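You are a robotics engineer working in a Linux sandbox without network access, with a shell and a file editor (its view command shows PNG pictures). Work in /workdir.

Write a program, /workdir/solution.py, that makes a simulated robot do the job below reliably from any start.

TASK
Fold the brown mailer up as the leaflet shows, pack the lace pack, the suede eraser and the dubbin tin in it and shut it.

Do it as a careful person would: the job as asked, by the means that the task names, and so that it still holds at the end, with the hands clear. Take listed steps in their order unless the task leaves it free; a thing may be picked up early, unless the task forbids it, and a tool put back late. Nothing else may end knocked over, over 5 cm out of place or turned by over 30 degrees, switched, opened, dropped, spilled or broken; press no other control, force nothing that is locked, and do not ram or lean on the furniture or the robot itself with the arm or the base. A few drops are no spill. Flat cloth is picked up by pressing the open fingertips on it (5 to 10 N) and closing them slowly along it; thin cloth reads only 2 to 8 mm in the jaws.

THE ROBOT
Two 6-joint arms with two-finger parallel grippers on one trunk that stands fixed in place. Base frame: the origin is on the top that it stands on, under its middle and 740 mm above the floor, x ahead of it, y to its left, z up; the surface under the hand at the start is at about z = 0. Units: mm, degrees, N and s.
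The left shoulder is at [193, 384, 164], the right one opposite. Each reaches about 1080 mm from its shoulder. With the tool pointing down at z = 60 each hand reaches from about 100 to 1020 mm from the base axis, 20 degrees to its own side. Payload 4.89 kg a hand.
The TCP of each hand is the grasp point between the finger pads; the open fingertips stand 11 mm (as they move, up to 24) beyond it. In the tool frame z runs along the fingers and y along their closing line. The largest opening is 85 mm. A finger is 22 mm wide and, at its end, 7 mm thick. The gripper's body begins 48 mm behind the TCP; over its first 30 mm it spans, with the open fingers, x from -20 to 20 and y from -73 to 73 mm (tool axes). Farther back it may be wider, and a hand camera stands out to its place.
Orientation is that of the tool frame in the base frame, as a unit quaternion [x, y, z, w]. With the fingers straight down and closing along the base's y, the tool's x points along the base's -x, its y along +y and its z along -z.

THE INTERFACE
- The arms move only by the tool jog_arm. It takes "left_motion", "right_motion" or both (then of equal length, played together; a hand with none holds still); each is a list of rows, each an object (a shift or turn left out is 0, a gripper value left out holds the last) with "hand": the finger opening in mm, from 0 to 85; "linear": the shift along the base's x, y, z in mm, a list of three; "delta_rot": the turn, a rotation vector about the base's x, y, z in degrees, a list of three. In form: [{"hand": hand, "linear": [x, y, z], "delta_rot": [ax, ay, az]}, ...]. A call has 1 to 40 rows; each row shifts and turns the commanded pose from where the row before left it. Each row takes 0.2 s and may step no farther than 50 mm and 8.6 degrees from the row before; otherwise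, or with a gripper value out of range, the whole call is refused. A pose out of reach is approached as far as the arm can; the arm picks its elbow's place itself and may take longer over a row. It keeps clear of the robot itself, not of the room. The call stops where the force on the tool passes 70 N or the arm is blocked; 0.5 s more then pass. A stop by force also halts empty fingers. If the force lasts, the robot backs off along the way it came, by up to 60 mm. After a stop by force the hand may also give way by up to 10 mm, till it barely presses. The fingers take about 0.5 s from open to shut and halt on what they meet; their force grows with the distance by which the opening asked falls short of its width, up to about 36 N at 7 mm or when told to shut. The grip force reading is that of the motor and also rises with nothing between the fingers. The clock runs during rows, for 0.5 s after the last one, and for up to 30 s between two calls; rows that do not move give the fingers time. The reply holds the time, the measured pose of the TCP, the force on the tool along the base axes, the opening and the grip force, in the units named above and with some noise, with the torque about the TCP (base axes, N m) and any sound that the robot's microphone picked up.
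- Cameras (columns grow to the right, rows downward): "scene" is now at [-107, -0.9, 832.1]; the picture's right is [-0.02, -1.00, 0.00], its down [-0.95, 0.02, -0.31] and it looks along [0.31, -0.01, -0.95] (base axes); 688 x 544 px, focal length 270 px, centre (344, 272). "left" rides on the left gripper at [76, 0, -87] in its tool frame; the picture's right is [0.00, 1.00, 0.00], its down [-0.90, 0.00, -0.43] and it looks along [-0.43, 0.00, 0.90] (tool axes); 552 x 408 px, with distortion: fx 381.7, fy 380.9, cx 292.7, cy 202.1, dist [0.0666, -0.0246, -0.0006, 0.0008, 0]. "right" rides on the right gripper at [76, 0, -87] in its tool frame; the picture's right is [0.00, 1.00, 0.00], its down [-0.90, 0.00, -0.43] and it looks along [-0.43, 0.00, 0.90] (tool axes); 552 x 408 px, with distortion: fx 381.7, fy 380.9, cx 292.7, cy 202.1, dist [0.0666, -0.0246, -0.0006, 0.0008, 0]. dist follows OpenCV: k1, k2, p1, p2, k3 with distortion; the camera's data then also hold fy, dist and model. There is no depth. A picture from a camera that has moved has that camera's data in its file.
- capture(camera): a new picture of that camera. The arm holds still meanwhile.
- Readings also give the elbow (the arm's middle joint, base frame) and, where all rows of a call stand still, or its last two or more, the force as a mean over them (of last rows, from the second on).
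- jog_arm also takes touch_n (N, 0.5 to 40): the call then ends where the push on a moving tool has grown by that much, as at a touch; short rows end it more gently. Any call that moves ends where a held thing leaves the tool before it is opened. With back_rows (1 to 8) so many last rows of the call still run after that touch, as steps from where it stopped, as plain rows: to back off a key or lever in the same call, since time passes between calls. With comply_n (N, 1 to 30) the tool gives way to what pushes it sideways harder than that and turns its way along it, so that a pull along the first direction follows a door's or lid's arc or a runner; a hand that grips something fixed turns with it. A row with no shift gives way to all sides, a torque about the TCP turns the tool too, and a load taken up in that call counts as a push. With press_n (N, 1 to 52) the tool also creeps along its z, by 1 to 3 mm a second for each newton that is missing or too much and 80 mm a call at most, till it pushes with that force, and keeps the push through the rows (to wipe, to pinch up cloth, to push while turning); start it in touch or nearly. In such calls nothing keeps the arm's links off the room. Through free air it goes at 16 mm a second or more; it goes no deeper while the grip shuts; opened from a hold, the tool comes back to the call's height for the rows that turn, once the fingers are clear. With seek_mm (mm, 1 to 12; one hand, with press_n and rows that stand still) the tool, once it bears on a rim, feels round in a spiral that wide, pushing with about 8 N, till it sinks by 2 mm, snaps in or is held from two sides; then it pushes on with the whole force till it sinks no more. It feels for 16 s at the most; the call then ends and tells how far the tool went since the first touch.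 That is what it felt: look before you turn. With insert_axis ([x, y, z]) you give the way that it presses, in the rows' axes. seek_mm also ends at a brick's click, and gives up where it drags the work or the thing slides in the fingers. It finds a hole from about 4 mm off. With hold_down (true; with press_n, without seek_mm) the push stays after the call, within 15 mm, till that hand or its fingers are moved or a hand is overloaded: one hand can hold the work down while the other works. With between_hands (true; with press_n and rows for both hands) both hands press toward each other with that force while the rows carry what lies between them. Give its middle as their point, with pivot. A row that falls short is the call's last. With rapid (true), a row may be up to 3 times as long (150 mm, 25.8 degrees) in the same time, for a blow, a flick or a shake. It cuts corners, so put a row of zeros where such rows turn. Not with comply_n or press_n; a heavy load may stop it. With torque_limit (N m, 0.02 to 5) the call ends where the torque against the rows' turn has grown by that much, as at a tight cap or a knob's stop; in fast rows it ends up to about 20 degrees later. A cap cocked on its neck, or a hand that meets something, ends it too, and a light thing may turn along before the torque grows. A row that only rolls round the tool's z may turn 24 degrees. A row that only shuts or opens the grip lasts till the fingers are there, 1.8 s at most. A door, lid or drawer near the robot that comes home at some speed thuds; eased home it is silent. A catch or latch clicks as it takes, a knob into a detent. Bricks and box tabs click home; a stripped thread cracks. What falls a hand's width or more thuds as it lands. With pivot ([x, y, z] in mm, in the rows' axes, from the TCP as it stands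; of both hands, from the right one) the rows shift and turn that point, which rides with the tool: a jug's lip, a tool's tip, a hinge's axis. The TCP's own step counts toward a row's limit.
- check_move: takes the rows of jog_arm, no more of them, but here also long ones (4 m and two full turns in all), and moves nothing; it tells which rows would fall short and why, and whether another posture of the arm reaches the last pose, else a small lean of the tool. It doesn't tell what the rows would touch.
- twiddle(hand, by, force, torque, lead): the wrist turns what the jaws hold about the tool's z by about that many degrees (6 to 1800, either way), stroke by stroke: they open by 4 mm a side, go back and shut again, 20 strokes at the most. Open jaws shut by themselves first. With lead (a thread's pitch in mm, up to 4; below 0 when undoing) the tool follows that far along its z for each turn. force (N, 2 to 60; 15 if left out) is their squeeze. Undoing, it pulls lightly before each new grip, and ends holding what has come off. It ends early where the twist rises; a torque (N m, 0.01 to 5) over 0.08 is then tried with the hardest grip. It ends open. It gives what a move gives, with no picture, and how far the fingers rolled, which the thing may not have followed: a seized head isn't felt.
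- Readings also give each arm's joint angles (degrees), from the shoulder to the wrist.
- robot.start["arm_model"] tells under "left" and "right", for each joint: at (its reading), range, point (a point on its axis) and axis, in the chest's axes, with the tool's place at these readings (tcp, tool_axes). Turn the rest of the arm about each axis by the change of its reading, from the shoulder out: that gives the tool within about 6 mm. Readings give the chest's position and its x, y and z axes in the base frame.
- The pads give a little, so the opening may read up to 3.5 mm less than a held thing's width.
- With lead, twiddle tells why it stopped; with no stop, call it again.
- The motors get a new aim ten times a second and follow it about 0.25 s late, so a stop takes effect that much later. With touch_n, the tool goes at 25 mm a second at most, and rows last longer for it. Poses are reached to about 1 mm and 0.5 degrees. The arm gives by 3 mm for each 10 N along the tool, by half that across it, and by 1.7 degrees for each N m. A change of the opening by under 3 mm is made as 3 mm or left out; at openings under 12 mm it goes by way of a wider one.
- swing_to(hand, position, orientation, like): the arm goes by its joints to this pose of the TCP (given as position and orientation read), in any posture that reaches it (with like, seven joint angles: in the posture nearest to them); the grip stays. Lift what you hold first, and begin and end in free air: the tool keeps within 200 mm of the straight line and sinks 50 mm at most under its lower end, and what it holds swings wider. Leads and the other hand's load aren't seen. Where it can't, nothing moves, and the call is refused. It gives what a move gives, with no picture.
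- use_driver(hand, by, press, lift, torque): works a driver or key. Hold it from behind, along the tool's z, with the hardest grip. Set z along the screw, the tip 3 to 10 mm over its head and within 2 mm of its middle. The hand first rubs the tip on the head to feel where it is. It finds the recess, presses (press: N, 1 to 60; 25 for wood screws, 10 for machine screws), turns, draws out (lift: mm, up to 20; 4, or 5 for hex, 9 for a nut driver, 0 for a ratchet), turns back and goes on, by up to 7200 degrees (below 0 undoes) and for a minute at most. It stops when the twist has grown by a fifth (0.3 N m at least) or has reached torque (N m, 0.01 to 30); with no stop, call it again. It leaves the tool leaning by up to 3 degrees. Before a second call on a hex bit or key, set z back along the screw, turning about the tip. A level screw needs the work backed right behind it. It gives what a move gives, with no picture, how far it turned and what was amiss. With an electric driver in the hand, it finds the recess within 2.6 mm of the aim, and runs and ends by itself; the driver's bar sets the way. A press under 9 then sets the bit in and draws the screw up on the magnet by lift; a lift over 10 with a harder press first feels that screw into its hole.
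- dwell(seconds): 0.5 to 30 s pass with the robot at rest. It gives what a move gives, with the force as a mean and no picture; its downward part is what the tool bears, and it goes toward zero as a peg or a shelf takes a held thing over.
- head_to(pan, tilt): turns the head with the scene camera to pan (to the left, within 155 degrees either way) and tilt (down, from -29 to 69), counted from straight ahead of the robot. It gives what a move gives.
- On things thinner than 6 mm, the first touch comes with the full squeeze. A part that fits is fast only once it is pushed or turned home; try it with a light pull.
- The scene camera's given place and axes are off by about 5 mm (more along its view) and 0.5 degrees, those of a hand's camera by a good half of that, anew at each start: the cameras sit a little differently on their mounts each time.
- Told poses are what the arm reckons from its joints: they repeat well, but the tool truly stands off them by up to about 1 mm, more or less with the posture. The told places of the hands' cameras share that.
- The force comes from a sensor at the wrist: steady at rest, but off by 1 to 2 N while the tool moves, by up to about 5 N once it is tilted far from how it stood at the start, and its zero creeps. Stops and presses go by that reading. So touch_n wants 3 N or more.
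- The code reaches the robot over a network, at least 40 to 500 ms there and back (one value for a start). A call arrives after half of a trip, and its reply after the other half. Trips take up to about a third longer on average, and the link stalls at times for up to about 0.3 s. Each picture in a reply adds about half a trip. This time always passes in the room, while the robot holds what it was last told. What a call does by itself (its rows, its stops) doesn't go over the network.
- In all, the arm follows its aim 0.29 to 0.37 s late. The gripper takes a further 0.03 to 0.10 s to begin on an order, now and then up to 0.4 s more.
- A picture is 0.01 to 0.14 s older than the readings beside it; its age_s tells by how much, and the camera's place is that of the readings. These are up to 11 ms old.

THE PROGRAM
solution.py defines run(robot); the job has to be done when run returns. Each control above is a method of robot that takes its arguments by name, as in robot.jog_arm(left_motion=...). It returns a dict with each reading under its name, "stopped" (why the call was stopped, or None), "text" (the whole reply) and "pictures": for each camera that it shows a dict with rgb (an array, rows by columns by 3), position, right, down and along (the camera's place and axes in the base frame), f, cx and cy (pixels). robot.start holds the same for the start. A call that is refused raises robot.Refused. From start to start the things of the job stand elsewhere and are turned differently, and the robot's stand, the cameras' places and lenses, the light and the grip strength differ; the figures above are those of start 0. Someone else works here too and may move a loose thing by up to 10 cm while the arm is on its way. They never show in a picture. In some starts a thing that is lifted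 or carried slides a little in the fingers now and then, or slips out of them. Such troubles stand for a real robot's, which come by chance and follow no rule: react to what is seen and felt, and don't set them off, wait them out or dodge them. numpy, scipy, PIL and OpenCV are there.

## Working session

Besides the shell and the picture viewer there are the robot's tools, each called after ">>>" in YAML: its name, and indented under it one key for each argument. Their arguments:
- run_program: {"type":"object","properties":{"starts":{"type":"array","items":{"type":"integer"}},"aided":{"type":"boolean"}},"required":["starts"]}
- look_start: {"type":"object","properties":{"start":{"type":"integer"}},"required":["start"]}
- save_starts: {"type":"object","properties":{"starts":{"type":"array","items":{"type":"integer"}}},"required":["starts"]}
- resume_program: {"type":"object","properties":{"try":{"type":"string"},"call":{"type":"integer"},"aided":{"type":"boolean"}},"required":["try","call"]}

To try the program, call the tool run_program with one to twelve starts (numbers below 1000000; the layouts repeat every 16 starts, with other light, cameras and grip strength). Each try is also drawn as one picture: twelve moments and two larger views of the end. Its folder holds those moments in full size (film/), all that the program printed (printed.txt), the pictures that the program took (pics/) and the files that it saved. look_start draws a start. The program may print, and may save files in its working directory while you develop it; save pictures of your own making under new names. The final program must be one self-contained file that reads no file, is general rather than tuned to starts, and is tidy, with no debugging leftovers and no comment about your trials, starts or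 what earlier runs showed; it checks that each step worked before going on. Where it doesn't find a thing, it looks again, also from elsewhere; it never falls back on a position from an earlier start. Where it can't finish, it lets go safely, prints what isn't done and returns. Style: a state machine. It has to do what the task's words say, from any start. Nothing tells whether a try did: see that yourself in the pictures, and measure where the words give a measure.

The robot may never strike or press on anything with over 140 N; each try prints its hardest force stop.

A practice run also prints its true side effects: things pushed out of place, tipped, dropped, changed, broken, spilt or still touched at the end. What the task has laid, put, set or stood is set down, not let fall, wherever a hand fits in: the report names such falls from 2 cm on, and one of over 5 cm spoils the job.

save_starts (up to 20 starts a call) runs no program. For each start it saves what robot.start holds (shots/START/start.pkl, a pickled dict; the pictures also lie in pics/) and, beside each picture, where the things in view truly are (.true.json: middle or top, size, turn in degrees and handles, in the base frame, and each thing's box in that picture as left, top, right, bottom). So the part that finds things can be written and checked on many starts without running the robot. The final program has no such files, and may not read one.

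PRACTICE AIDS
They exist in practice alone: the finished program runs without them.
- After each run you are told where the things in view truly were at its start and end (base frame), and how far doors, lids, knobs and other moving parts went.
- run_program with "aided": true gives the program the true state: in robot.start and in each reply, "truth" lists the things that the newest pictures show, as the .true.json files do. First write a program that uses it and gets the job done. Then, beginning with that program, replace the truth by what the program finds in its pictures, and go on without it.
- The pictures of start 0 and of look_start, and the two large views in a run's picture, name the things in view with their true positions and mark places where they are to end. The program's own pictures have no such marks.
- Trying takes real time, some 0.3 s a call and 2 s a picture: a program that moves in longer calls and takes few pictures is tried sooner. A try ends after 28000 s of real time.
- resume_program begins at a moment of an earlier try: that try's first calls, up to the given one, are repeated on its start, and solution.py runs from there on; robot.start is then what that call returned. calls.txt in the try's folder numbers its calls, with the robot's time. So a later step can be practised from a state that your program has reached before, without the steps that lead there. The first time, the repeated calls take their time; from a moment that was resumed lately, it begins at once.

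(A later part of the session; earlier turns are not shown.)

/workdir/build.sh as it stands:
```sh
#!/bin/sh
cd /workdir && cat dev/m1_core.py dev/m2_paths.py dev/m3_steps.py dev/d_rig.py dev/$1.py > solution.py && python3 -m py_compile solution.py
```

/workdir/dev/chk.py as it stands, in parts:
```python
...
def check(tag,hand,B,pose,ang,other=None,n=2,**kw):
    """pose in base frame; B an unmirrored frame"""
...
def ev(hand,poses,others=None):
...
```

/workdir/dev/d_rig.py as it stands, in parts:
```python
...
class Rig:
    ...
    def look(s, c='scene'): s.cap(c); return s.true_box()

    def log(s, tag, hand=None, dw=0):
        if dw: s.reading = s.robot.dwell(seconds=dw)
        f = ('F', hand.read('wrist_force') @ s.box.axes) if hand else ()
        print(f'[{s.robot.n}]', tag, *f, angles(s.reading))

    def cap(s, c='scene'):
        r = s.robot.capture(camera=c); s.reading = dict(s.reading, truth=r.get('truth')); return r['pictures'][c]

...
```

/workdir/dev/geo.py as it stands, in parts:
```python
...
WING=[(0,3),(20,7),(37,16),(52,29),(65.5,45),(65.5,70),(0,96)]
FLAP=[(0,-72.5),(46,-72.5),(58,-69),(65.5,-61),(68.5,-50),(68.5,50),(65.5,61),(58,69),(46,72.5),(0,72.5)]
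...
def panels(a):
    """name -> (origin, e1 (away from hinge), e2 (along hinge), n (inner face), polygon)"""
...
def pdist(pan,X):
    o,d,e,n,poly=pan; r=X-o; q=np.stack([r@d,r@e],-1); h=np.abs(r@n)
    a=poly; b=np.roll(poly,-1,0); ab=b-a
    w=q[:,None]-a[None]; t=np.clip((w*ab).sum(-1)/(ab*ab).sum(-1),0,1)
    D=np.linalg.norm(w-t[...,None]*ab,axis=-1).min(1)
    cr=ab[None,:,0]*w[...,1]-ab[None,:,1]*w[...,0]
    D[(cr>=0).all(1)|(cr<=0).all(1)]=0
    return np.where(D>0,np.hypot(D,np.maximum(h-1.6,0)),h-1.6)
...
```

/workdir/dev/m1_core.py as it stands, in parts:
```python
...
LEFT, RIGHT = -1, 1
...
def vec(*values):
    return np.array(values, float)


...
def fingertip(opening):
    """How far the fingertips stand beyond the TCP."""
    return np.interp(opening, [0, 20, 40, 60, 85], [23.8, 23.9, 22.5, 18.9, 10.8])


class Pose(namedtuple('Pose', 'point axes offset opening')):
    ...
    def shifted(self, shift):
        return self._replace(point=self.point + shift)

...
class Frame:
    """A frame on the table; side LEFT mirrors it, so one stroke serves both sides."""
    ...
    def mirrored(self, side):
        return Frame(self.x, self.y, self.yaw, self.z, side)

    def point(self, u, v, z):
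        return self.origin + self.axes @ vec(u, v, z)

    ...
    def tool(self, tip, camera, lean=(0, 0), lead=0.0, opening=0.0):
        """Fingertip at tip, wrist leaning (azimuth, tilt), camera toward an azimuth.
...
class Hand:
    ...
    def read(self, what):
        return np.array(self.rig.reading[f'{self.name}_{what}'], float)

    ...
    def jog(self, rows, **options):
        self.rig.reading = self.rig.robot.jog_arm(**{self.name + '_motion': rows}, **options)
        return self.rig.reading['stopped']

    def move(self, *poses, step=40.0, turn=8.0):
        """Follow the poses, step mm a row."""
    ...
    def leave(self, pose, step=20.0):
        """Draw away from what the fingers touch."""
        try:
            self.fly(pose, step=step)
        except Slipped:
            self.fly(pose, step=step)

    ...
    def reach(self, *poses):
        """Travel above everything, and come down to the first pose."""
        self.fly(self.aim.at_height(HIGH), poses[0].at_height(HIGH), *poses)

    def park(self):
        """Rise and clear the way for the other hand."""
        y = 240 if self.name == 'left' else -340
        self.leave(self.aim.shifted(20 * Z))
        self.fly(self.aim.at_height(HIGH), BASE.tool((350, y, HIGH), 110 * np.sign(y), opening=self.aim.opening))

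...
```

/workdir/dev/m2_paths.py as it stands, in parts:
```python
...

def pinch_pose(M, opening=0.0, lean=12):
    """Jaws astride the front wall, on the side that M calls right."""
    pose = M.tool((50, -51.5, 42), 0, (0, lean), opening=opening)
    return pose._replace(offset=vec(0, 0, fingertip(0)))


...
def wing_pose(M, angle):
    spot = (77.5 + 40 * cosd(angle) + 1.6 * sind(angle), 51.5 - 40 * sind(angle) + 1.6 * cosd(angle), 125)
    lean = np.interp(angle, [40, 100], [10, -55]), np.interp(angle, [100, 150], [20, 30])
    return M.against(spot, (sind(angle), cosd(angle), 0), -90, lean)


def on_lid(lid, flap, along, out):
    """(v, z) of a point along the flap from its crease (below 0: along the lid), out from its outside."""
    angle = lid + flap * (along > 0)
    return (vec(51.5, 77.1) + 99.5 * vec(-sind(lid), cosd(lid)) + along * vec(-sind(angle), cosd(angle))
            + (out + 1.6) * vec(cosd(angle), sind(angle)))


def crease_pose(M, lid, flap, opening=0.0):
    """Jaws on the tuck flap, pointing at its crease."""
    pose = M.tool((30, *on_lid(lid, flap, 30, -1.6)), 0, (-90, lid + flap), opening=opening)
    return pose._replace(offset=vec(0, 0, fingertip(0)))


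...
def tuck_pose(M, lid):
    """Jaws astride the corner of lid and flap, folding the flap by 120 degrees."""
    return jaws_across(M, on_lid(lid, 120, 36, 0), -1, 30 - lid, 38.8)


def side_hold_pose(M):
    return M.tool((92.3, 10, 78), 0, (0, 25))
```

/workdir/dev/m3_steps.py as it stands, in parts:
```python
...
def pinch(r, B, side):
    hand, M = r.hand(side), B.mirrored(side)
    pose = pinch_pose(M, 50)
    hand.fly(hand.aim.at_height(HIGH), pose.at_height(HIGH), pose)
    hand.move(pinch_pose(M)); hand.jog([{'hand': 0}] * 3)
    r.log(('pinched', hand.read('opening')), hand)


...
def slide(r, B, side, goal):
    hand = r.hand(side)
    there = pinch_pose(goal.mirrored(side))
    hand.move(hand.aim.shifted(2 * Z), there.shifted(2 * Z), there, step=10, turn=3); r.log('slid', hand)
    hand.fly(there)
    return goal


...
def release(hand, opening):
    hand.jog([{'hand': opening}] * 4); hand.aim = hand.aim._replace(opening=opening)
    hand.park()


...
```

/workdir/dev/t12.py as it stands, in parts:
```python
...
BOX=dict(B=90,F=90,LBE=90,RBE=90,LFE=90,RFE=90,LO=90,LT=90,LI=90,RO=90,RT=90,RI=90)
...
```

```bash
cd /workdir && cat dev/geo.py dev/chk.py dev/t12.py dev/t13.py dev/tools.py dev/e12.py dev/e13.py
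```

```text
import numpy as np
from scipy.spatial.transform import Rotation as Rot
import kin
A=lambda *v: np.array(v,float)
EAR=[(0,3),(43,3),(47,7),(47,61),(24,74.5),(0,74.5)]
WING=[(0,3),(20,7),(37,16),(52,29),(65.5,45),(65.5,70),(0,96)]
FLAP=[(0,-72.5),(46,-72.5),(58,-69),(65.5,-61),(68.5,-50),(68.5,50),(65.5,61),(58,69),(46,72.5),(0,72.5)]
def rect(l,w,w2=None): w2=w2 or w; return [(0,-w),(l,-w2),(l,w2),(0,w)]
def panels(a):
    """name -> (origin, e1 (away from hinge), e2 (along hinge), n (inner face), polygon)"""
    g=lambda k: np.radians(a.get(k,0.)); P={}
    def add(name,o,d,e,n,poly):
        t=g(name); d,n=np.cos(t)*d+np.sin(t)*n,np.cos(t)*n-np.sin(t)*d
        P[name]=(o,d,e,n,np.array(poly,float)); return o,d,e,n
    U,V,Z=np.eye(3); c=1.6*Z
    add('floor',c-88*U,U,V,Z,rect(176,51.5))
    for w,s in (('B',1),('F',-1)):
        o,d,e,n=add(w,c+s*51.5*V,s*V,U,Z,rect(75.5,85))
        for q,t in (('L',-1),('R',1)): add(q+w+'E',o+t*85*U,t*U,d,n,EAR)
        if w=='B':
            o,d,e,n=add('lid',o+75.5*d,d,U,n,rect(99.5,77.5))
            for q,t in (('L',-1),('R',1)): add(q+'W',o+t*77.5*U,t*U,d,n,WING)
            add('flap',o+99.5*d,d,U,n,FLAP)
    for q,t in (('L',-1),('R',1)):
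        o,d,e,n=add(q+'O',c+t*88*U,t*U,V,Z,rect(76,53.5))
        o,d,e,n=add(q+'T',o+76*d,d,V,n,rect(6.5,49))
        add(q+'I',o+6.5*d,d,V,n,rect(74,49,46.5))
    return P
def pdist(pan,X):
    o,d,e,n,poly=pan; r=X-o; q=np.stack([r@d,r@e],-1); h=np.abs(r@n)
    a=poly; b=np.roll(poly,-1,0); ab=b-a
    w=q[:,None]-a[None]; t=np.clip((w*ab).sum(-1)/(ab*ab).sum(-1),0,1)
    D=np.linalg.norm(w-t[...,None]*ab,axis=-1).min(1)
    cr=ab[None,:,0]*w[...,1]-ab[None,:,1]*w[...,0]
    D[(cr>=0).all(1)|(cr<=0).all(1)]=0
    return np.where(D>0,np.hypot(D,np.maximum(h-1.6,0)),h-1.6)
def boxpts(x,y,z,st=6):
    ax=[np.linspace(a,b,max(2,int(np.ceil(abs(b-a)/st))+1)) for a,b in (x,y,z)]
    G=np.stack(np.meshgrid(*ax,indexing='ij'),-1); m=np.ones(G.shape[:3],bool); m[1:-1,1:-1,1:-1]=0
    return G[m]
_c={}
def grip(g):
    g=round(g)
    if g in _c: return _c[g]
    w=g/2; tz=kin.tipz(g); parts={}
    f=[];k=[]
    ky=np.interp(g,[0,40,85],[63,72,75]); kz=np.interp(g,[0,40,85],[-62,-70,-80])
    for s in (1,-1):
        f+=[boxpts((-11,11),(s*w,s*(w+7)),(tz-37,tz),4),boxpts((-9,9),(s*(w+7),s*(w+12.5)),(tz-37,tz-7),5)]
        for t in np.linspace(0,1,7):
            y=(1-t)*(w+25)+t*ky; z=(1-t)*(tz-42)+t*kz
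            k.append(boxpts((-17,17),(s*(y-20),s*y),(z-4,z+2),9))
        k.append(boxpts((-19.5,19.5),(s*w,s*(w+20)),(tz-50,tz-38),7))
    parts['fin']=np.vstack(f); parts['link']=np.vstack(k)
    parts['palm']=boxpts((-20,20),(-45,45),(-100,-48),10)
    t=np.radians(np.arange(0,360,15))
    parts['body']=np.vstack([np.stack([r*np.cos(t),r*np.sin(t),z+0*t],-1) for z,r in [(-80,30),(-90,36)]+[(z,39) for z in range(-100,-285,-12)]])
    parts['cam']=np.vstack([boxpts((72,100),(-22,22),(-115,-80),8),boxpts((38,80),(-12,12),(-125,-108),10)])
    parts['lamp']=boxpts((-56,-38),(-16,16),(-120,-82),7)
    names=np.concatenate([[n]*len(p) for n,p in parts.items()])
    _c[g]=(np.vstack(list(parts.values())),names); return _c[g]
def clear(p,R,g,ang,skip=(),tipskip=(),tipr=14):
    """min clearance of the gripper (pose in the box frame) to each panel"""
    X0,names=grip(g); X=p+X0@R.T; out=[]; tz=kin.tipz(g)
    for n,pan in panels(ang).items():
        if n in skip: continue
        D=pdist(pan,X)
        if n in tipskip: D=np.where(X0[:,2]>tz-tipr,99,D)
        i=D.argmin(); out.append((round(float(D[i]),1),n,str(names[i])))
    m=names!='fin'; i=X[m,2].argmin(); out.append((round(float(X[m,2][i]),1),'table',str(names[m][i])))
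    return sorted(out)
def leaflet(c,yaw):
    a=np.radians(yaw); U=A(np.cos(a),np.sin(a),0); V=A(-np.sin(a),np.cos(a),0); t=np.radians(54)
    d=np.cos(t)*V+np.sin(t)*A(0,0,1); L=265/np.sin(t)
    return (A(c[0],c[1],133)-d*L/2,d,U,np.cross(U,d),np.array(rect(L,210),float))
LAY=[((152,-126),-92,(542,-4),-85),((160,-94),-93,(609,-25),-91),((153,-85),-69,(582,-55),-81),((162,-84),-58,(558,-74),-95),((137,-126),-79,(600,-42),-95),((149,-125),-92,(586,-92),-86),((167,-70),-126,(570,-106),-105),((109,-130),-95,(600,-126),-92),((174,-50),-82,(603,-7),-97),((150,-106),-107,(566,18),-85),((101,-147),-99,(597,-6),-84),((130,-126),-83,(532,-146),-90),((170,-10),-122,(597,-64),-84),((145,-105),-70,(546,-118),-82),((147,-128),-128,(569,-101),-93),((165,-76),-104,(562,-31),-86)]
LEAF=[leaflet(l[2],l[3]) for l in LAY]
def armcheck(hand,p,R,g=0,leaves=LEAF):
    r=kin.arm(hand,p,R,g)
    if r is None: return None
    q,caps=r
    X=np.vstack([p+grip(g)[0][::3]@R.T]); lf=min(pdist(l,X).min() for l in leaves)
    for k,a,b,rad in caps:
        if k in('w1','w2','w3','fa'):
            Y=a+np.linspace(0,1,6)[:,None]*(b-a); lf=min(lf,min(pdist(l,Y).min() for l in leaves)-rad)
    low=min(min(a[2],b[2])-rad for k,a,b,rad in caps if k in('w1','w2','w3','fa'))
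    return dict(q=q.round(),self=kin.selfclear(caps),post=kin.pairs([c for c in caps if c[0] not in('sh','base')],kin.POST),leaf=round(float(lf)),low=round(low),caps=caps)
if __name__=='__main__':
    for k,l in enumerate(LEAF):
        print(k,(l[0]+210*l[2]).round(),(l[0]-210*l[2]).round())
import sys; sys.path.insert(0,'/workdir/dev')
exec(open('/workdir/dev/m1_core.py').read())
exec(open('/workdir/dev/m2_paths.py').read())
import geo,kin
np.set_printoptions(precision=1,suppress=True)
def check(tag,hand,B,pose,ang,other=None,n=2,**kw):
    """pose in base frame; B an unmirrored frame"""
    p,R=pose.tcp,pose.axes
    r=geo.armcheck(hand,p,R,pose.opening)
    if r is None: print(tag,'no ik'); return
    c=geo.clear(B.local(p),B.axes.T@R,pose.opening,ang,**kw)[:n]
    o=''
    if other is not None:
        r2=kin.arm('left' if hand=='right' else 'right',other.tcp,other.axes,other.opening)
        o=kin.pairs(r['caps'],r2[1])
    print(f"{tag} {hand[0]} el{r['q'][2]:.0f} q6 {r['q'][4]:.0f} q7 {r['q'][5]:.0f} self{r['self']} post{r['post'][0]} leaf{r['leaf']} low{r['low']}",c,o)
def ev(hand,poses,others=None):
    o=[]; oh='left' if hand=='right' else 'right'
    for k,p in enumerate(poses):
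        r=geo.armcheck(hand,p.tcp,p.axes,p.opening)
        d=999
        if r and others is not None:
            q=others; r2=kin.arm(oh,q.tcp,q.axes,q.opening); d=kin.pairs(r['caps'],r2[1])[0] if r2 else -99
        o.append((r['q'][2],r['self'][0],r['leaf'],r['post'][0],d) if r else (999,-99,-99,-99,-99))
    o=np.array(o); return f"el{o[:,0].max():.0f} s{o[:,1].min():.0f} lf{o[:,2].min():.0f} p{o[:,3].min():.0f}"+(f" o{o[:,4].min():.0f}" if others is not None else '')
from chk import *
import itertools
BOX=dict(B=90,F=90,LBE=90,RBE=90,LFE=90,RFE=90,LO=90,LT=90,LI=90,RO=90,RT=90,RI=90)
def wing_pose_old(M,a,cam,lean,d=40,z=125):
    return M.against((77.5+d*cosd(a)+1.6*sind(a),51.5-d*sind(a)+1.6*cosd(a),z),(sind(a),cosd(a),0),cam,lean)
if __name__=='__main__':
  B=Frame(320,0,-70); hold=pinch_pose(B.mirrored(LEFT)); h=kin.arm('left',hold.tcp,hold.axes,0)[1]
  for a in (-15,30,60,90,120,140,160):
    res=[]
    for cam,az,tilt in itertools.product((0,-30,-60,-90),(20,0,-30,-60,-90),(10,20,30,40)):
        p=wing_pose(B,a,cam,(az,tilt))
        c=geo.clear(B.local(p.tcp),B.axes.T@p.axes,0,dict(BOX,RW=a),tipskip=('RW',),tipr=38)[0]
        r=kin.arm('right',p.tcp,p.axes,0)
        if r and c[0]>1.5: res.append((c[0],cam,az,tilt,round(r[0][2]),kin.pairs(r[1],h)[0]))
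    res.sort(key=lambda q:(q[3],-q[0])); print(a,[tuple(int(x) for x in q) for q in res if q[5]>15][:22])
from chk import *
from t12 import BOX
for y in (100,0,-100,-200,-300):
    xs=[]
    for l in geo.LEAF:
        o,d,e=l[0],l[1],l[2]; t=np.clip((y-o[1])/e[1],-210,210); p=o+t*e
        if abs(p[1]-y)<30: xs.append(round(p[0]))
    print(y,sorted(xs)[:4])
def station(P,side):
    B=Frame(*P); M=B.mirrored(side); O=B.mirrored(-side)
    w,h=('right','left') if side==RIGHT else ('left','right')
    hold=pinch_pose(O).shifted(O.way(-8,0,0)); sh=side_hold_pose(O)
    print(P,w[0],'HOLD',ev(h,[hold,sh]),'| WING',ev(w,[wing_pose(M,a) for a in (-25,60,100,150)],hold),'| FLAP',ev(w,[crease_pose(M,-6,f) for f in (6,40,70,90)],hold),'|',ev(w,[crease_pose(M,-6,110)],hold),'| TUCK',ev(w,[tuck_pose(M,a) for a in (5,30,62)],sh))
for P in ((330,-50,-90),(340,-60,-90),(330,-60,-100),(330,-20,-80),(330,-90,-100),(350,-80,-90)): station(P,RIGHT)
for P in ((330,-50,-90),(330,50,-90),(330,-20,-90)): station(P,LEFT)
B=Frame(330,-60,-90)
for a in (-25,20,60,80,100,130,150,160): check(a,'right',B,wing_pose(B,a),dict(BOX,RW=a),tipskip=('RW',),tipr=38)
for f in (6,50,90,110): check(f,'right',B,crease_pose(B,-6,f),dict(BOX,RW=82,LW=82,lid=-6,flap=f),skip=('flap',)); check(f,'left',B,pinch_pose(B.mirrored(LEFT)).shifted(B.way(8,0,0)),dict(BOX,RW=82,LW=82,lid=-6,flap=f),skip=('F',))
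for a in (5,30,50,62,66): check(a,'right',B,tuck_pose(B,a),dict(BOX,RW=85,LW=85,lid=a,flap=120),n=3); check(a,'left',B,side_hold_pose(B.mirrored(LEFT)),dict(BOX,RW=85,LW=85,lid=a,flap=120),skip=('LO','LT','LI','LBE','LFE'))
import numpy as np, cv2, json, glob
from PIL import Image
def load(f):
    d=json.load(open(f.replace('.png','.json'))); d['rgb']=np.array(Image.open(f).convert('RGB')); return d
def project(pic,P):
    d=np.asarray(P,float)-np.asarray(pic['position'])
    z=d@np.asarray(pic['along']); x=d@np.asarray(pic['right'])/z; y=d@np.asarray(pic['down'])/z
    if pic.get('dist') is not None:
        k1,k2,p1,p2,k3=pic['dist']; r=x*x+y*y; r=np.minimum(r,1.6); g=1+r*(k1+r*(k2+r*k3))
        x,y=x*g+2*p1*x*y+p2*(r+2*x*x), y*g+p1*(r+2*y*y)+2*p2*x*y
    return np.stack([pic['cx']+pic['f']*x, pic['cy']+pic.get('fy',pic['f'])*y],-1)
def ortho(pic,c,yaw,ur,vr,s,z):
    # u to the right of the picture, v up
    a=np.radians(yaw); U=np.array([np.cos(a),np.sin(a),0]); V=np.array([-np.sin(a),np.cos(a),0])
    u=np.arange(ur[0],ur[1],1/s); v=np.arange(vr[1],vr[0],-1/s)
    P=np.array([c[0],c[1],z])+u[None,:,None]*U+v[:,None,None]*V
    q=project(pic,P).astype(np.float32)
    return cv2.remap(pic['rgb'],q[...,0],q[...,1],cv2.INTER_CUBIC)
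def grid(im,ur,vr,s,st=10):
    im=im.copy(); o=im.copy()
    for u in range(int(np.ceil(ur[0]/st))*st,int(ur[1]),st):
        x=int(round((u-ur[0])*s)); cv2.line(o,(x,0),(x,im.shape[0]),(0,0,255) if u%50 else (255,0,0),1)
    for v in range(int(np.ceil(vr[0]/st))*st,int(vr[1]),st):
        y=int(round((vr[1]-v)*s)); cv2.line(o,(0,y),(im.shape[1],y),(0,0,255) if v%50 else (255,0,0),1)
    im=cv2.addWeighted(im,.8,o,.2,0)
    for u in range(int(np.ceil(ur[0]/50))*50,int(ur[1]),50): cv2.putText(im,str(u),(int((u-ur[0])*s),12),0,.45,(255,0,0))
    for v in range(int(np.ceil(vr[0]/50))*50,int(vr[1]),50): cv2.putText(im,str(v),(0,int((vr[1]-v)*s)),0,.45,(255,0,0))
    return im
def run(robot):
    r = Rig(robot); L, R = r.left, r.right
    B = Frame(295, -75, -93); r.box = B; M = B.mirrored(LEFT)
    L.aim = L.measured(side_pose(M, 59, 21, 0, 32)); r.cap('left')
    lock(r, B, LEFT); r.look(); r.log('side')
    release(R, 50); B = r.look(); r.log('free')
    pinch(r, B, LEFT)
    B = slide(r, B, LEFT, Frame(290, 10, -85)); r.look(); r.log('S3')
    roll(r, B, RIGHT); r.look(); r.log('rolled')
    side_wall(r, B, RIGHT); r.look(); r.log('side')
    release(L, 40); r.look(); r.log('free')
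def run(robot):
    r = Rig(robot); L, R = r.left, r.right
    B = Frame(295, -75, -93); M = B.mirrored(LEFT); r.box = B
    L.aim = L.measured(side_pose(M, 59, 21, 0, 32)); r.cap('left')
    for g in (26, 22, 19, 16, 13):
        goal = side_pose(M, 89.5 - g, 21, 0, g)
        s = L.jog(L.rows([goal], 3, 8) + [{}] * 3); L.aim = goal
        print(g, s, L.read('opening'), L.read('grasp_force'), L.read('wrist_force') @ M.axes, tab(r))
    for g in (10, 0):
        goal = side_pose(M, 84.8 - g / 2, 21, 0, g)
        s = L.jog(L.rows([goal], 3, 8) + [{}] * 3); L.aim = goal
        print(g, s, L.read('opening'), L.read('grasp_force'), L.read('wrist_force') @ M.axes, tab(r))
    for k in range(3):
        goal = L.aim.shifted(-3 * Z)
        s = L.jog(L.rows([goal], 1, 8) + [{}] * 3); L.aim = goal
        print('down', s, L.read('opening'), L.read('grasp_force'), L.read('wrist_force') @ M.axes, tab(r))
    L.jog([{'hand': 20}] * 4); print(tab(r))
```

```bash
cd /workdir && ls runs/040_start0 runs/040_start0/film | head -60; tail -20 runs/040_start0/printed.txt; cat dev/e6.py dev/e9.py; cat dev/kin.py
```

```text
runs/040_start0:
calls.txt
film
film.png
pics
printed.txt
solution.py

runs/040_start0/film:
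00_449s.png
01_474s.png
02_486s.png
03_491s.png
04_502s.png
05_507s.png
06_507s.png
07_515s.png
08_542s.png
09_563s.png
10_570s.png
11_570s.png
[40] (34, 80, 35, 68) F [-0.4  0.5  0.6] M[291.0, 10.0, 2.0] y-85.0 t0 | FW=90 LBE=89 LFE=90 LIW=89 LOW=90 LWT=90 RBE=90 RFE=90 RIW=11 ROW=90 RWT=77
[41] (59, 21, 0, 32) F [-2.   0.4  1.7] M[291.0, 10.0, 2.0] y-85.0 t0 | FW=90 LBE=89 LFE=90 LIW=89 LOW=90 LWT=90 RBE=90 RFE=90 RIW=59 ROW=90 RWT=99
25 None 26.6 5.3 [0.4 1.7 0.5] O89.5 T98.1 I64.2 u58.33 z4.06
19 None 22.6 12.2 [1.4 0.3 5.3] O89.2 T86.3 I80.5 u64.07 z3.87
14 None 16.6 12.0 [-0.8  1.1  4.5] O89.4 T74.9 I97.3 u71.36 z3.68
11 stopped in row 4 (right hand): the held thing left 10.7 1.5 [1.5 1.1 0.4] O89.9 T69.5 I109.2 u80.18 z3.41
10 None 10.7 0.3 [ 0.9  1.5 -0.3] O89.9 T69.4 I109.2 u80.05 z3.42
9 None 9.2 11.3 [ 0.9  0.4 -0.1] O90.0 T70.5 I109.6 u82.01 z3.27
8 None 9.6 6.3 [1.6 1.7 0.3] O89.8 T77.6 I102.7 u82.06 z2.52
7 None 9.6 9.3 [1.2 2.6 2.6] O90.0 T77.4 I102.8 u81.92 z2.52
opened O89.7 T77.8 I101.6 u80.85 z2.52
left O89.7 T77.9 I101.5 u80.85 z2.50
   TEXT ['heard: click']
[285.4 -76.   79. ] O89.7 T80.9 I98.5 u80.78 z2.17
10 [285.3 -75.3  78. ] O89.9 T85.0 I94.5 u80.86 z1.68
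20 [285.5 -74.8  77.3] O90.2 T93.3 I86.2 u80.85 z0.70
28 [285.6 -74.7  77.2] O90.3 T94.2 I85.2 u80.72 z0.59
[59] off F [ 0.2  0.5 -0.4] M[291.0, 10.0, 2.0] y-85.0 t0 | BW=89 FW=90 LBE=89 LFE=90 LIW=89 LOW=90 LWT=90 RFE=90 RIW=85 RWT=94
[60] side M[291.0, 10.0, 2.0] y-85.0 t0 | BW=89 FW=90 LBE=89 LFE=90 LIW=89 LOW=90 LWT=90 RFE=90 RIW=85 RWT=94
[64] free M[291.0, 10.0, 2.0] y-85.0 t0 | LBE=89 LFE=90 LIW=89 LOW=90 LWT=90 TF=1
def run(robot):
    r = Rig(robot); L, R = r.left, r.right
    R.aim = R.aim._replace(opening=70); L.aim = L.aim._replace(opening=0)
    R.leave(R.aim.shifted(40 * Z)); B = r.look()
    drag(r, B, Frame(210, -115, -85)); B = r.look()
    turn(r, B, -110); B = r.look(); r.log('turned')
    turn(r, B, -85); B = r.look(); r.log('turned')
    hold_panel(r, B, LEFT, 45); B = r.look()
    crease_back(r, B, 25)
    rise(L); B = r.look()
    carry(r, B, Frame(278, -80, -72), R); B = r.look(); r.log('P2a')
    hold_panel(r, B, LEFT, 45); B = r.look()
    front_wall(r, B, 25); B = r.look()
    back_ear(r, B, RIGHT, 135); B = r.look()
    front_ear(r, B, RIGHT); B = r.look()
def run(robot):
    r = Rig(robot); L, R = r.left, r.right
    R.aim = R.aim._replace(opening=0); L.aim = L.aim._replace(opening=0)
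    R.park(); rise(L); B = r.look()
    pinch(r, B, LEFT)
    B = slide(r, B, LEFT, Frame(282, -78, -78)); r.look(); r.log('S1')
    back_ear(r, B, RIGHT); front_ear(r, B, RIGHT); r.look(); r.log('ears')
    B = slide(r, B, LEFT, Frame(295, -75, -93))
    let_go(r, B, LEFT); r.look(); r.log('let go')
    pinch(r, B, RIGHT)
    back_ear(r, B, LEFT); front_ear(r, B, LEFT); r.look(); r.log('ears')
    roll(r, B, LEFT); r.look(); r.log('rolled')
    side_wall(r, B, LEFT); r.look(); r.log('side')
import numpy as np
Z=np.array([0,0,1.]); MIR=np.array([1,-1,1.])
def ik(hand,p,R,flip=1):
    """returns (q deg[6], capsules list) or None"""
    p=np.asarray(p,float); t=R[:,2].copy(); x=R[:,0].copy()
    if hand=='left': p=p*MIR; t=t*MIR; x=x*MIR
    B=np.array([60,-420,163.5]); W3=p-242*t; r=W3-B; rho=np.hypot(r[0],r[1])
    if rho<135: return None
    q1=np.arctan2(r[1],r[0])-np.arcsin(134/rho)
    d=np.array([np.cos(q1),np.sin(q1),0]); n=np.array([-d[1],d[0],0])
    e5=np.cross(t,n); s=np.linalg.norm(e5); e5=flip*e5/s
    q6=flip*np.arctan2(s,t@n)
    W2=W3-100*e5; a=(W2-B)@d; h=W2[2]-B[2]; L=np.hypot(a,h)
    c=(L*L-425**2-392**2)/(2*425*392)
    if abs(c)>1: return None
    q4=np.arccos(c); q2=np.arctan2(a,h)-np.arctan2(392*np.sin(q4),425+392*np.cos(q4))
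    e2=np.sin(q2)*d+np.cos(q2)*Z; e3=np.sin(q2+q4)*d+np.cos(q2+q4)*Z
    q5=q2+q4+np.pi/2-np.arctan2(e5@d,e5@Z)
    q5=(np.degrees(q5)+76.5)%360-76.5
    q7=np.arctan2(np.cross(-e5,x)@t,-e5@x)
    S=B+138*n; E=S+425*e2-131*n; W1=E+392*e3
    caps=[('sh',B-100*Z,B+20*Z,60),('ua0',S-100*n,S+20*n,60),('ua',S,S+400*e2,50),('el',E+20*n,E+140*n,55),('fa',E+10*e3,E+390*e3,38),
          ('w1',W1-20*n,W1+120*n,40),('w2',W2-20*e5,W2+100*e5,40),('w3',W3-20*t,W3+60*t,40),('body',W3+60*t,W3+125*t,39),('base',B*[1,1,0],B*[1,1,0]+20*Z,75)]
    if hand=='left': caps=[(k,a*MIR,b*MIR,r) for k,a,b,r in caps]
    return np.array([np.degrees(q1),np.degrees(q2),np.degrees(q4),q5,np.degrees(q6),np.degrees(q7)]),caps
def tipz(g): return np.interp(g,[0,20,40,60,85],[23.8,23.9,22.5,18.9,10.8])
def handcaps(p,R,g=0):
    w=g/2; tz=tipz(g); ky=np.interp(g,[0,40,85],[56,64,65]); kz=np.interp(g,[0,40,85],[-60,-70,-85])
    L=[('cam',(86,-6,-98),(86,6,-98),19),('lamp',(-45,-5,-92),(-45,5,-108),13),('palm',(0,-20,-75),(0,20,-75),22)]
    for s in (1,-1):
        L+=[('fin',(0,s*(w+4),tz-9),(0,s*(w+6),tz-40),11),('link',(0,s*(w+18),tz-46),(0,s*ky,kz),15)]
    return [(k,p+R@np.array(a,float),p+R@np.array(b,float),r) for k,a,b,r in L]
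def segdist(a0,a1,b0,b1):
    d1=a1-a0; d2=b1-b0; r=a0-b0
    a=(d1*d1).sum(-1); e=(d2*d2).sum(-1); f=(d2*r).sum(-1); c=(d1*r).sum(-1); b=(d1*d2).sum(-1)
    den=a*e-b*b; s=np.clip((b*f-c*e)/np.maximum(den,1e-9),0,1)
    t=np.clip((b*s+f)/e,0,1); s=np.clip((b*t-c)/a,0,1)
    return np.linalg.norm(a0+d1*s[...,None]-b0-d2*t[...,None],axis=-1)
def pairs(A,B):
    a0=np.array([c[1] for c in A],float)[:,None]; a1=np.array([c[2] for c in A],float)[:,None]; ar=np.array([c[3] for c in A])[:,None]
    b0=np.array([c[1] for c in B],float)[None]; b1=np.array([c[2] for c in B],float)[None]; br=np.array([c[3] for c in B])[None]
    D=segdist(a0,a1,b0,b1)-ar-br; i,j=np.unravel_index(D.argmin(),D.shape)
    return round(float(D[i,j]),0),A[i][0]+'-'+B[j][0]
POST=[('post',np.array([0,0,0.]),np.array([0,0,60.]),45),('brk',np.array([-60,0,120.]),np.array([35,0,120.]),24),('pole',np.array([0,0,120.]),np.array([-130,0,650.]),22),('pole2',np.array([-130,0,650.]),np.array([-130,0,850.]),50)]
def arm(hand,p,R,g=0,flip=1):
    r=ik(hand,p,R,flip)
    if r is None: return None
    return r[0],r[1]+handcaps(np.asarray(p,float),R,g)
def selfclear(caps):
    near=[c for c in caps if c[0] in('sh','ua0','ua','base')]
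    far=[c for c in caps if c[0] not in('sh','ua0','ua','base','el','fa')]
    a=pairs(far,near)
    b=pairs([c for c in far if c[0] not in ('w1','w2')],[c for c in caps if c[0]=='fa'])
    c=pairs([c for c in caps if c[0]=='fa'],[c for c in caps if c[0] in('sh','base','ua0')])
    return min(a,b,c)
```

View /workdir/runs/040_start0/film.png

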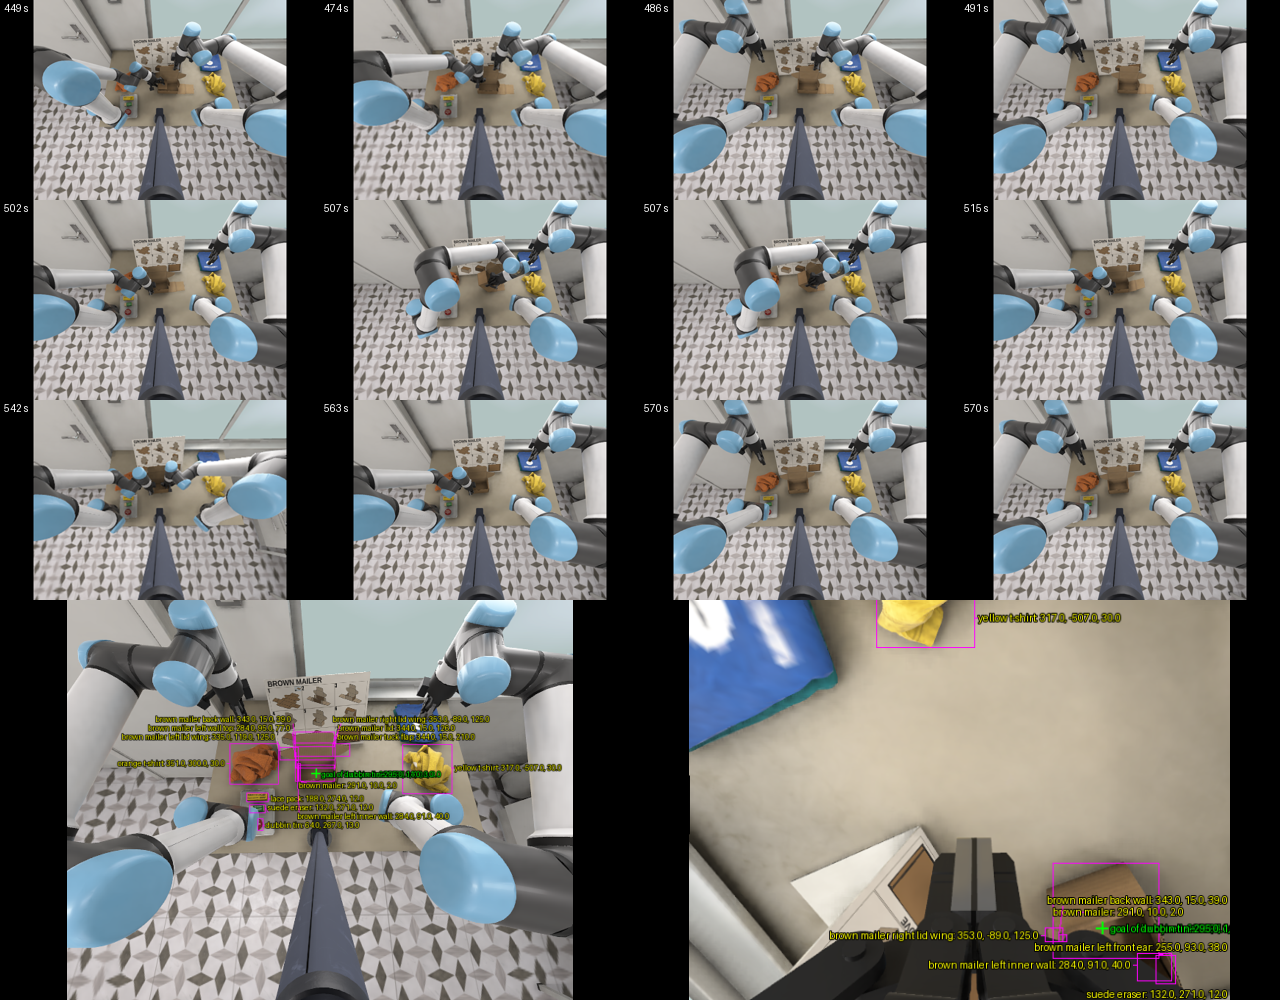

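View /workdir/start0/pics/000_scene.png

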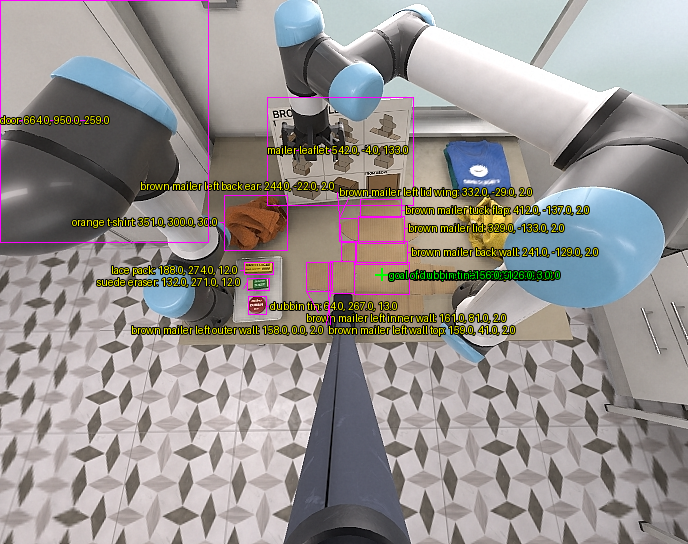

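```bash
cd /workdir/dev && cat > t14.py <<'EOF'
from chk import *
from t12 import BOX
def cp(M, lid, flap, u=30, cam=0, opening=0.0):
    pose = M.tool((u, *on_lid(lid, flap, 30, -1.6)), cam, (-90, lid + flap), opening=opening)
    return pose._replace(offset=vec(0, 0, fingertip(0)))
path=[(-3,3),(-15,30),(-28,60),(-38,85),(-42,105),(-45,120)]
def station(P,side):
    B=Frame(*P); M=B.mirrored(side); O=B.mirrored(-side)
    w,h=('right','left') if side==RIGHT else ('left','right')
    hold=pinch_pose(O); sh=side_hold_pose(O)
    print(P,w[0],'HOLD',ev(h,[hold,sh]),'| WING',ev(w,[wing_pose(M,a) for a in (-25,60,100,150)],hold),'| FLAP',ev(w,[cp(M,*q) for q in path[:-1]],hold),'|',ev(w,[cp(M,*path[-1])],hold),'| TUCK',ev(w,[tuck_pose(M,a) for a in (5,30,62)],sh))
for P in ((330,-50,-90),(330,-20,-90),(310,-20,-90),(310,-20,-80),(310,-50,-100),(300,0,-85)): station(P,RIGHT)
for P in ((330,-50,-90),(330,-20,-90),(310,-20,-90),(310,0,-100),(300,0,-85)): station(P,LEFT)
B=Frame(310,-20,-90)
for l,f in path: check(f,'right',B,cp(B,l,f),dict(BOX,RW=85,LW=85,lid=l,flap=f),skip=('flap',)); check(f,'left',B,pinch_pose(B.mirrored(LEFT)),dict(BOX,RW=85,LW=85,lid=l,flap=f),skip=('F',))
for l in (-3,-20,-45):
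  for f in (0,30,60):
    P=geo.panels(dict(BOX,lid=l,flap=f))['flap']; X=np.array([B.point(*(P[0]+68.5*P[1]+s*72*P[2])) for s in (-1,0,1)])
    print(l,f,min(geo.pdist(L,X).min() for L in geo.LEAF).round())
EOF
python3 t14.py
```

```text
(330, -50, -90) r HOLD el138 s79 lf99 p149 | WING el147 s80 lf81 p181 o44 | FLAP el140 s28 lf106 p118 o21 | el138 s18 lf98 p89 o-4 | TUCK el141 s58 lf94 p143 o62
(330, -20, -90) r HOLD el140 s79 lf104 p154 | WING el144 s80 lf81 p178 o44 | FLAP el136 s22 lf106 p102 o21 | el134 s14 lf98 p72 o-4 | TUCK el136 s57 lf94 p129 o62
(310, -20, -90) r HOLD el142 s79 lf121 p135 | WING el145 s80 lf97 p161 o44 | FLAP el137 s18 lf122 p95 o21 | el135 s10 lf115 p59 o-4 | TUCK el137 s55 lf110 p117 o62
(310, -20, -80) r HOLD el146 s80 lf134 p121 | WING el145 s80 lf83 p180 o44 | FLAP el140 s42 lf118 p107 o21 | el138 s32 lf110 p80 o-4 | TUCK el141 s65 lf106 p131 o62
(310, -50, -100) r HOLD el135 s79 lf96 p145 | WING el148 s80 lf114 p158 o44 | FLAP el139 s3 lf126 p107 o21 | el137 s-6 lf118 p62 o-4 | TUCK el137 s54 lf113 p119 o62
(300, 0, -85) r HOLD el147 s79 lf136 p124 | WING el144 s80 lf98 p154 o44 | FLAP el136 s24 lf127 p86 o21 | el134 s16 lf120 p51 o-4 | TUCK el137 s57 lf115 p109 o62
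(330, -50, -90) l HOLD el145 s79 lf111 p181 | WING el135 s80 lf71 p161 o49 | FLAP el126 s13 lf104 p76 o26 | el124 s9 lf97 p42 o7 | TUCK el126 s54 lf92 p101 o62
(330, -20, -90) l HOLD el143 s79 lf111 p168 | WING el139 s80 lf70 p165 o49 | FLAP el130 s17 lf101 p85 o26 | el128 s11 lf93 p52 o7 | TUCK el131 s55 lf89 p111 o62
(310, -20, -90) l HOLD el145 s79 lf127 p150 | WING el140 s80 lf86 p148 o49 | FLAP el132 s13 lf117 p76 o26 | el129 s7 lf109 p37 o7 | TUCK el131 s54 lf105 p100 o62
(310, 0, -100) l HOLD el148 s79 lf145 p126 | WING el143 s80 lf72 p172 o49 | FLAP el137 s38 lf112 p95 o26 | el135 s30 lf104 p67 o7 | TUCK el138 s63 lf102 p123 o62
(300, 0, -85) l HOLD el143 s79 lf125 p142 | WING el143 s80 lf107 p137 o49 | FLAP el134 s4 lf125 p81 o26 | el132 s-3 lf117 p34 o7 | TUCK el132 s54 lf113 p97 o62
3 r el109 q6 90 q7 -56 self(85.0, 'w3-fa') post204.0 leaf169 low372 [(30.0, 'lid', 'fin'), (48.4, 'RW', 'fin')] 
3 l el138 q6 81 q7 -50 self(83.0, 'w3-fa') post135.0 leaf150 low203 [(-1.6, 'LW', 'link'), (2.9, 'LI', 'link')] 
30 r el117 q6 99 q7 -53 self(84.0, 'w3-fa') post211.0 leaf160 low361 [(29.2, 'lid', 'fin'), (47.8, 'RW', 'fin')] 
30 l el138 q6 81 q7 -50 self(83.0, 'w3-fa') post135.0 leaf150 low203 [(0.6, 'LW', 'link'), (2.9, 'LI', 'link')] 
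60 r el126 q6 112 q7 -51 self(64.0, 'cam-fa') post197.0 leaf144 low325 [(28.6, 'lid', 'fin'), (42.9, 'RW', 'fin')] 
60 l el138 q6 81 q7 -50 self(83.0, 'w3-fa') post135.0 leaf150 low203 [(2.9, 'LI', 'link'), (3.7, 'LT', 'link')] 
85 r el134 q6 123 q7 -52 self(40.0, 'cam-fa') post155.0 leaf129 low248 [(28.4, 'lid', 'fin'), (35.6, 'RW', 'link')] 
85 l el138 q6 81 q7 -50 self(83.0, 'w3-fa') post135.0 leaf150 low203 [(2.9, 'LI', 'link'), (3.7, 'LT', 'link')] 
105 r el137 q6 136 q7 -58 self(18.0, 'cam-fa') post95.0 leaf122 low154 [(25.6, 'lid', 'fin'), (31.6, 'RW', 'link')] 
105 l el138 q6 81 q7 -50 self(83.0, 'w3-fa') post135.0 leaf150 low203 [(2.9, 'LI', 'link'), (3.7, 'LT', 'link')] 
120 r el135 q6 143 q7 -69 self(10.0, 'cam-fa') post59.0 leaf115 low76 [(20.9, 'lid', 'fin'), (30.6, 'RW', 'link')] 
120 l el138 q6 81 q7 -50 self(83.0, 'w3-fa') post135.0 leaf150 low203 [(2.9, 'LI', 'link'), (3.7, 'LT', 'link')] 
-3 0 186.0
-3 30 209.0
-3 60 216.0
-20 0 141.0
-20 30 171.0
-20 60 188.0
-45 0 69.0
-45 30 104.0
-45 60 132.0
```

```bash
cd /workdir && python3 - <<'EOF'
import re
s=open('dev/m2_paths.py').read()
s=s.replace('''def pinch_pose(M, opening=0.0, lean=12):
    """Jaws astride the front wall, on the side that M calls right."""
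    pose = M.tool((50, -51.5, 42), 0, (0, lean), opening=opening)''','''def pinch_pose(M, opening=0.0, u=50, lean=12):
    """Jaws astride the front wall, on the side that M calls right."""
    pose = M.tool((u, -51.5, 42), 0, (0, lean), opening=opening)''')
s=s.replace("M.tool((30, *on_lid(lid, flap, 30, -1.6))","M.tool((42, *on_lid(lid, flap, 30, -1.6))")
open('dev/m2_paths.py','w').write(s)
EOF
cat > dev/e14.py <<'EOF'
def wing(r, B, side, top=160):
    hand, M = r.hand(side), B.mirrored(side)
    hand.reach(wing_pose(M, -25))
    hand.move(*[wing_pose(M, a) for a in np.linspace(-20, 90, 16)], step=8); r.log(90, hand)
    hand.move(*[wing_pose(M, a) for a in np.linspace(95, top, 12)], step=8); r.log(top, hand)
    hand.move(*[wing_pose(M, a) for a in np.linspace(top, 70, 12)], step=8); r.log('back', hand, 1)
    hand.park()


def pinch2(r, B, side):
    hand, M = r.hand(side), B.mirrored(side)
    hand.reach(pinch_pose(M, 30, 38, 8))
    hand.move(pinch_pose(M, 0, 38, 8)); hand.jog([{'hand': 0}] * 3)
    r.log(('pinched', hand.read('opening')), hand)


def run(robot):
    r = Rig(robot); L, R = r.left, r.right
    R.aim = R.aim._replace(opening=0); L.aim = L.aim._replace(opening=0)
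    B = r.look()
    pinch(r, B, RIGHT)
    B = slide(r, B, RIGHT, Frame(315, -20, -82)); r.look(); r.log('S4')
    wing(r, B, LEFT); r.look(); r.log('wing')
    release(R, 30); B = r.look(); R.aim = R.aim._replace(opening=0)
    pinch2(r, B, LEFT)
    wing(r, B, RIGHT); r.look(); r.log('wing')
    R.reach(crease_pose(B, -3, 3, 70)); r.log('astride', R)
    R.move(crease_pose(B, -3, 3)); R.jog([{'hand': 0}] * 3); r.log(('pinched', R.read('opening')), R)
    path = [(-3, 3), (-15, 30), (-28, 60), (-38, 85), (-42, 105)]
    for a, b in zip(path, path[1:]):
        R.move(*[crease_pose(B, *q) for q in np.linspace(a, b, 8)], step=8, turn=4); r.log(b, R)
    r.cap(); r.log('top', L)
    R.move(*[crease_pose(B, *q) for q in np.linspace(path[-1], (5, 45), 16)], step=8, turn=4); r.log('back', R)
    R.jog([{'hand': 40}] * 4); R.aim = R.aim._replace(opening=40); r.log('open', R)
    R.leave(R.aim.shifted(-50 * R.aim.axes[:, 2])); R.park(); r.look(); r.log('flap')
EOF
./build.sh e14
```

```text
(no output)
```

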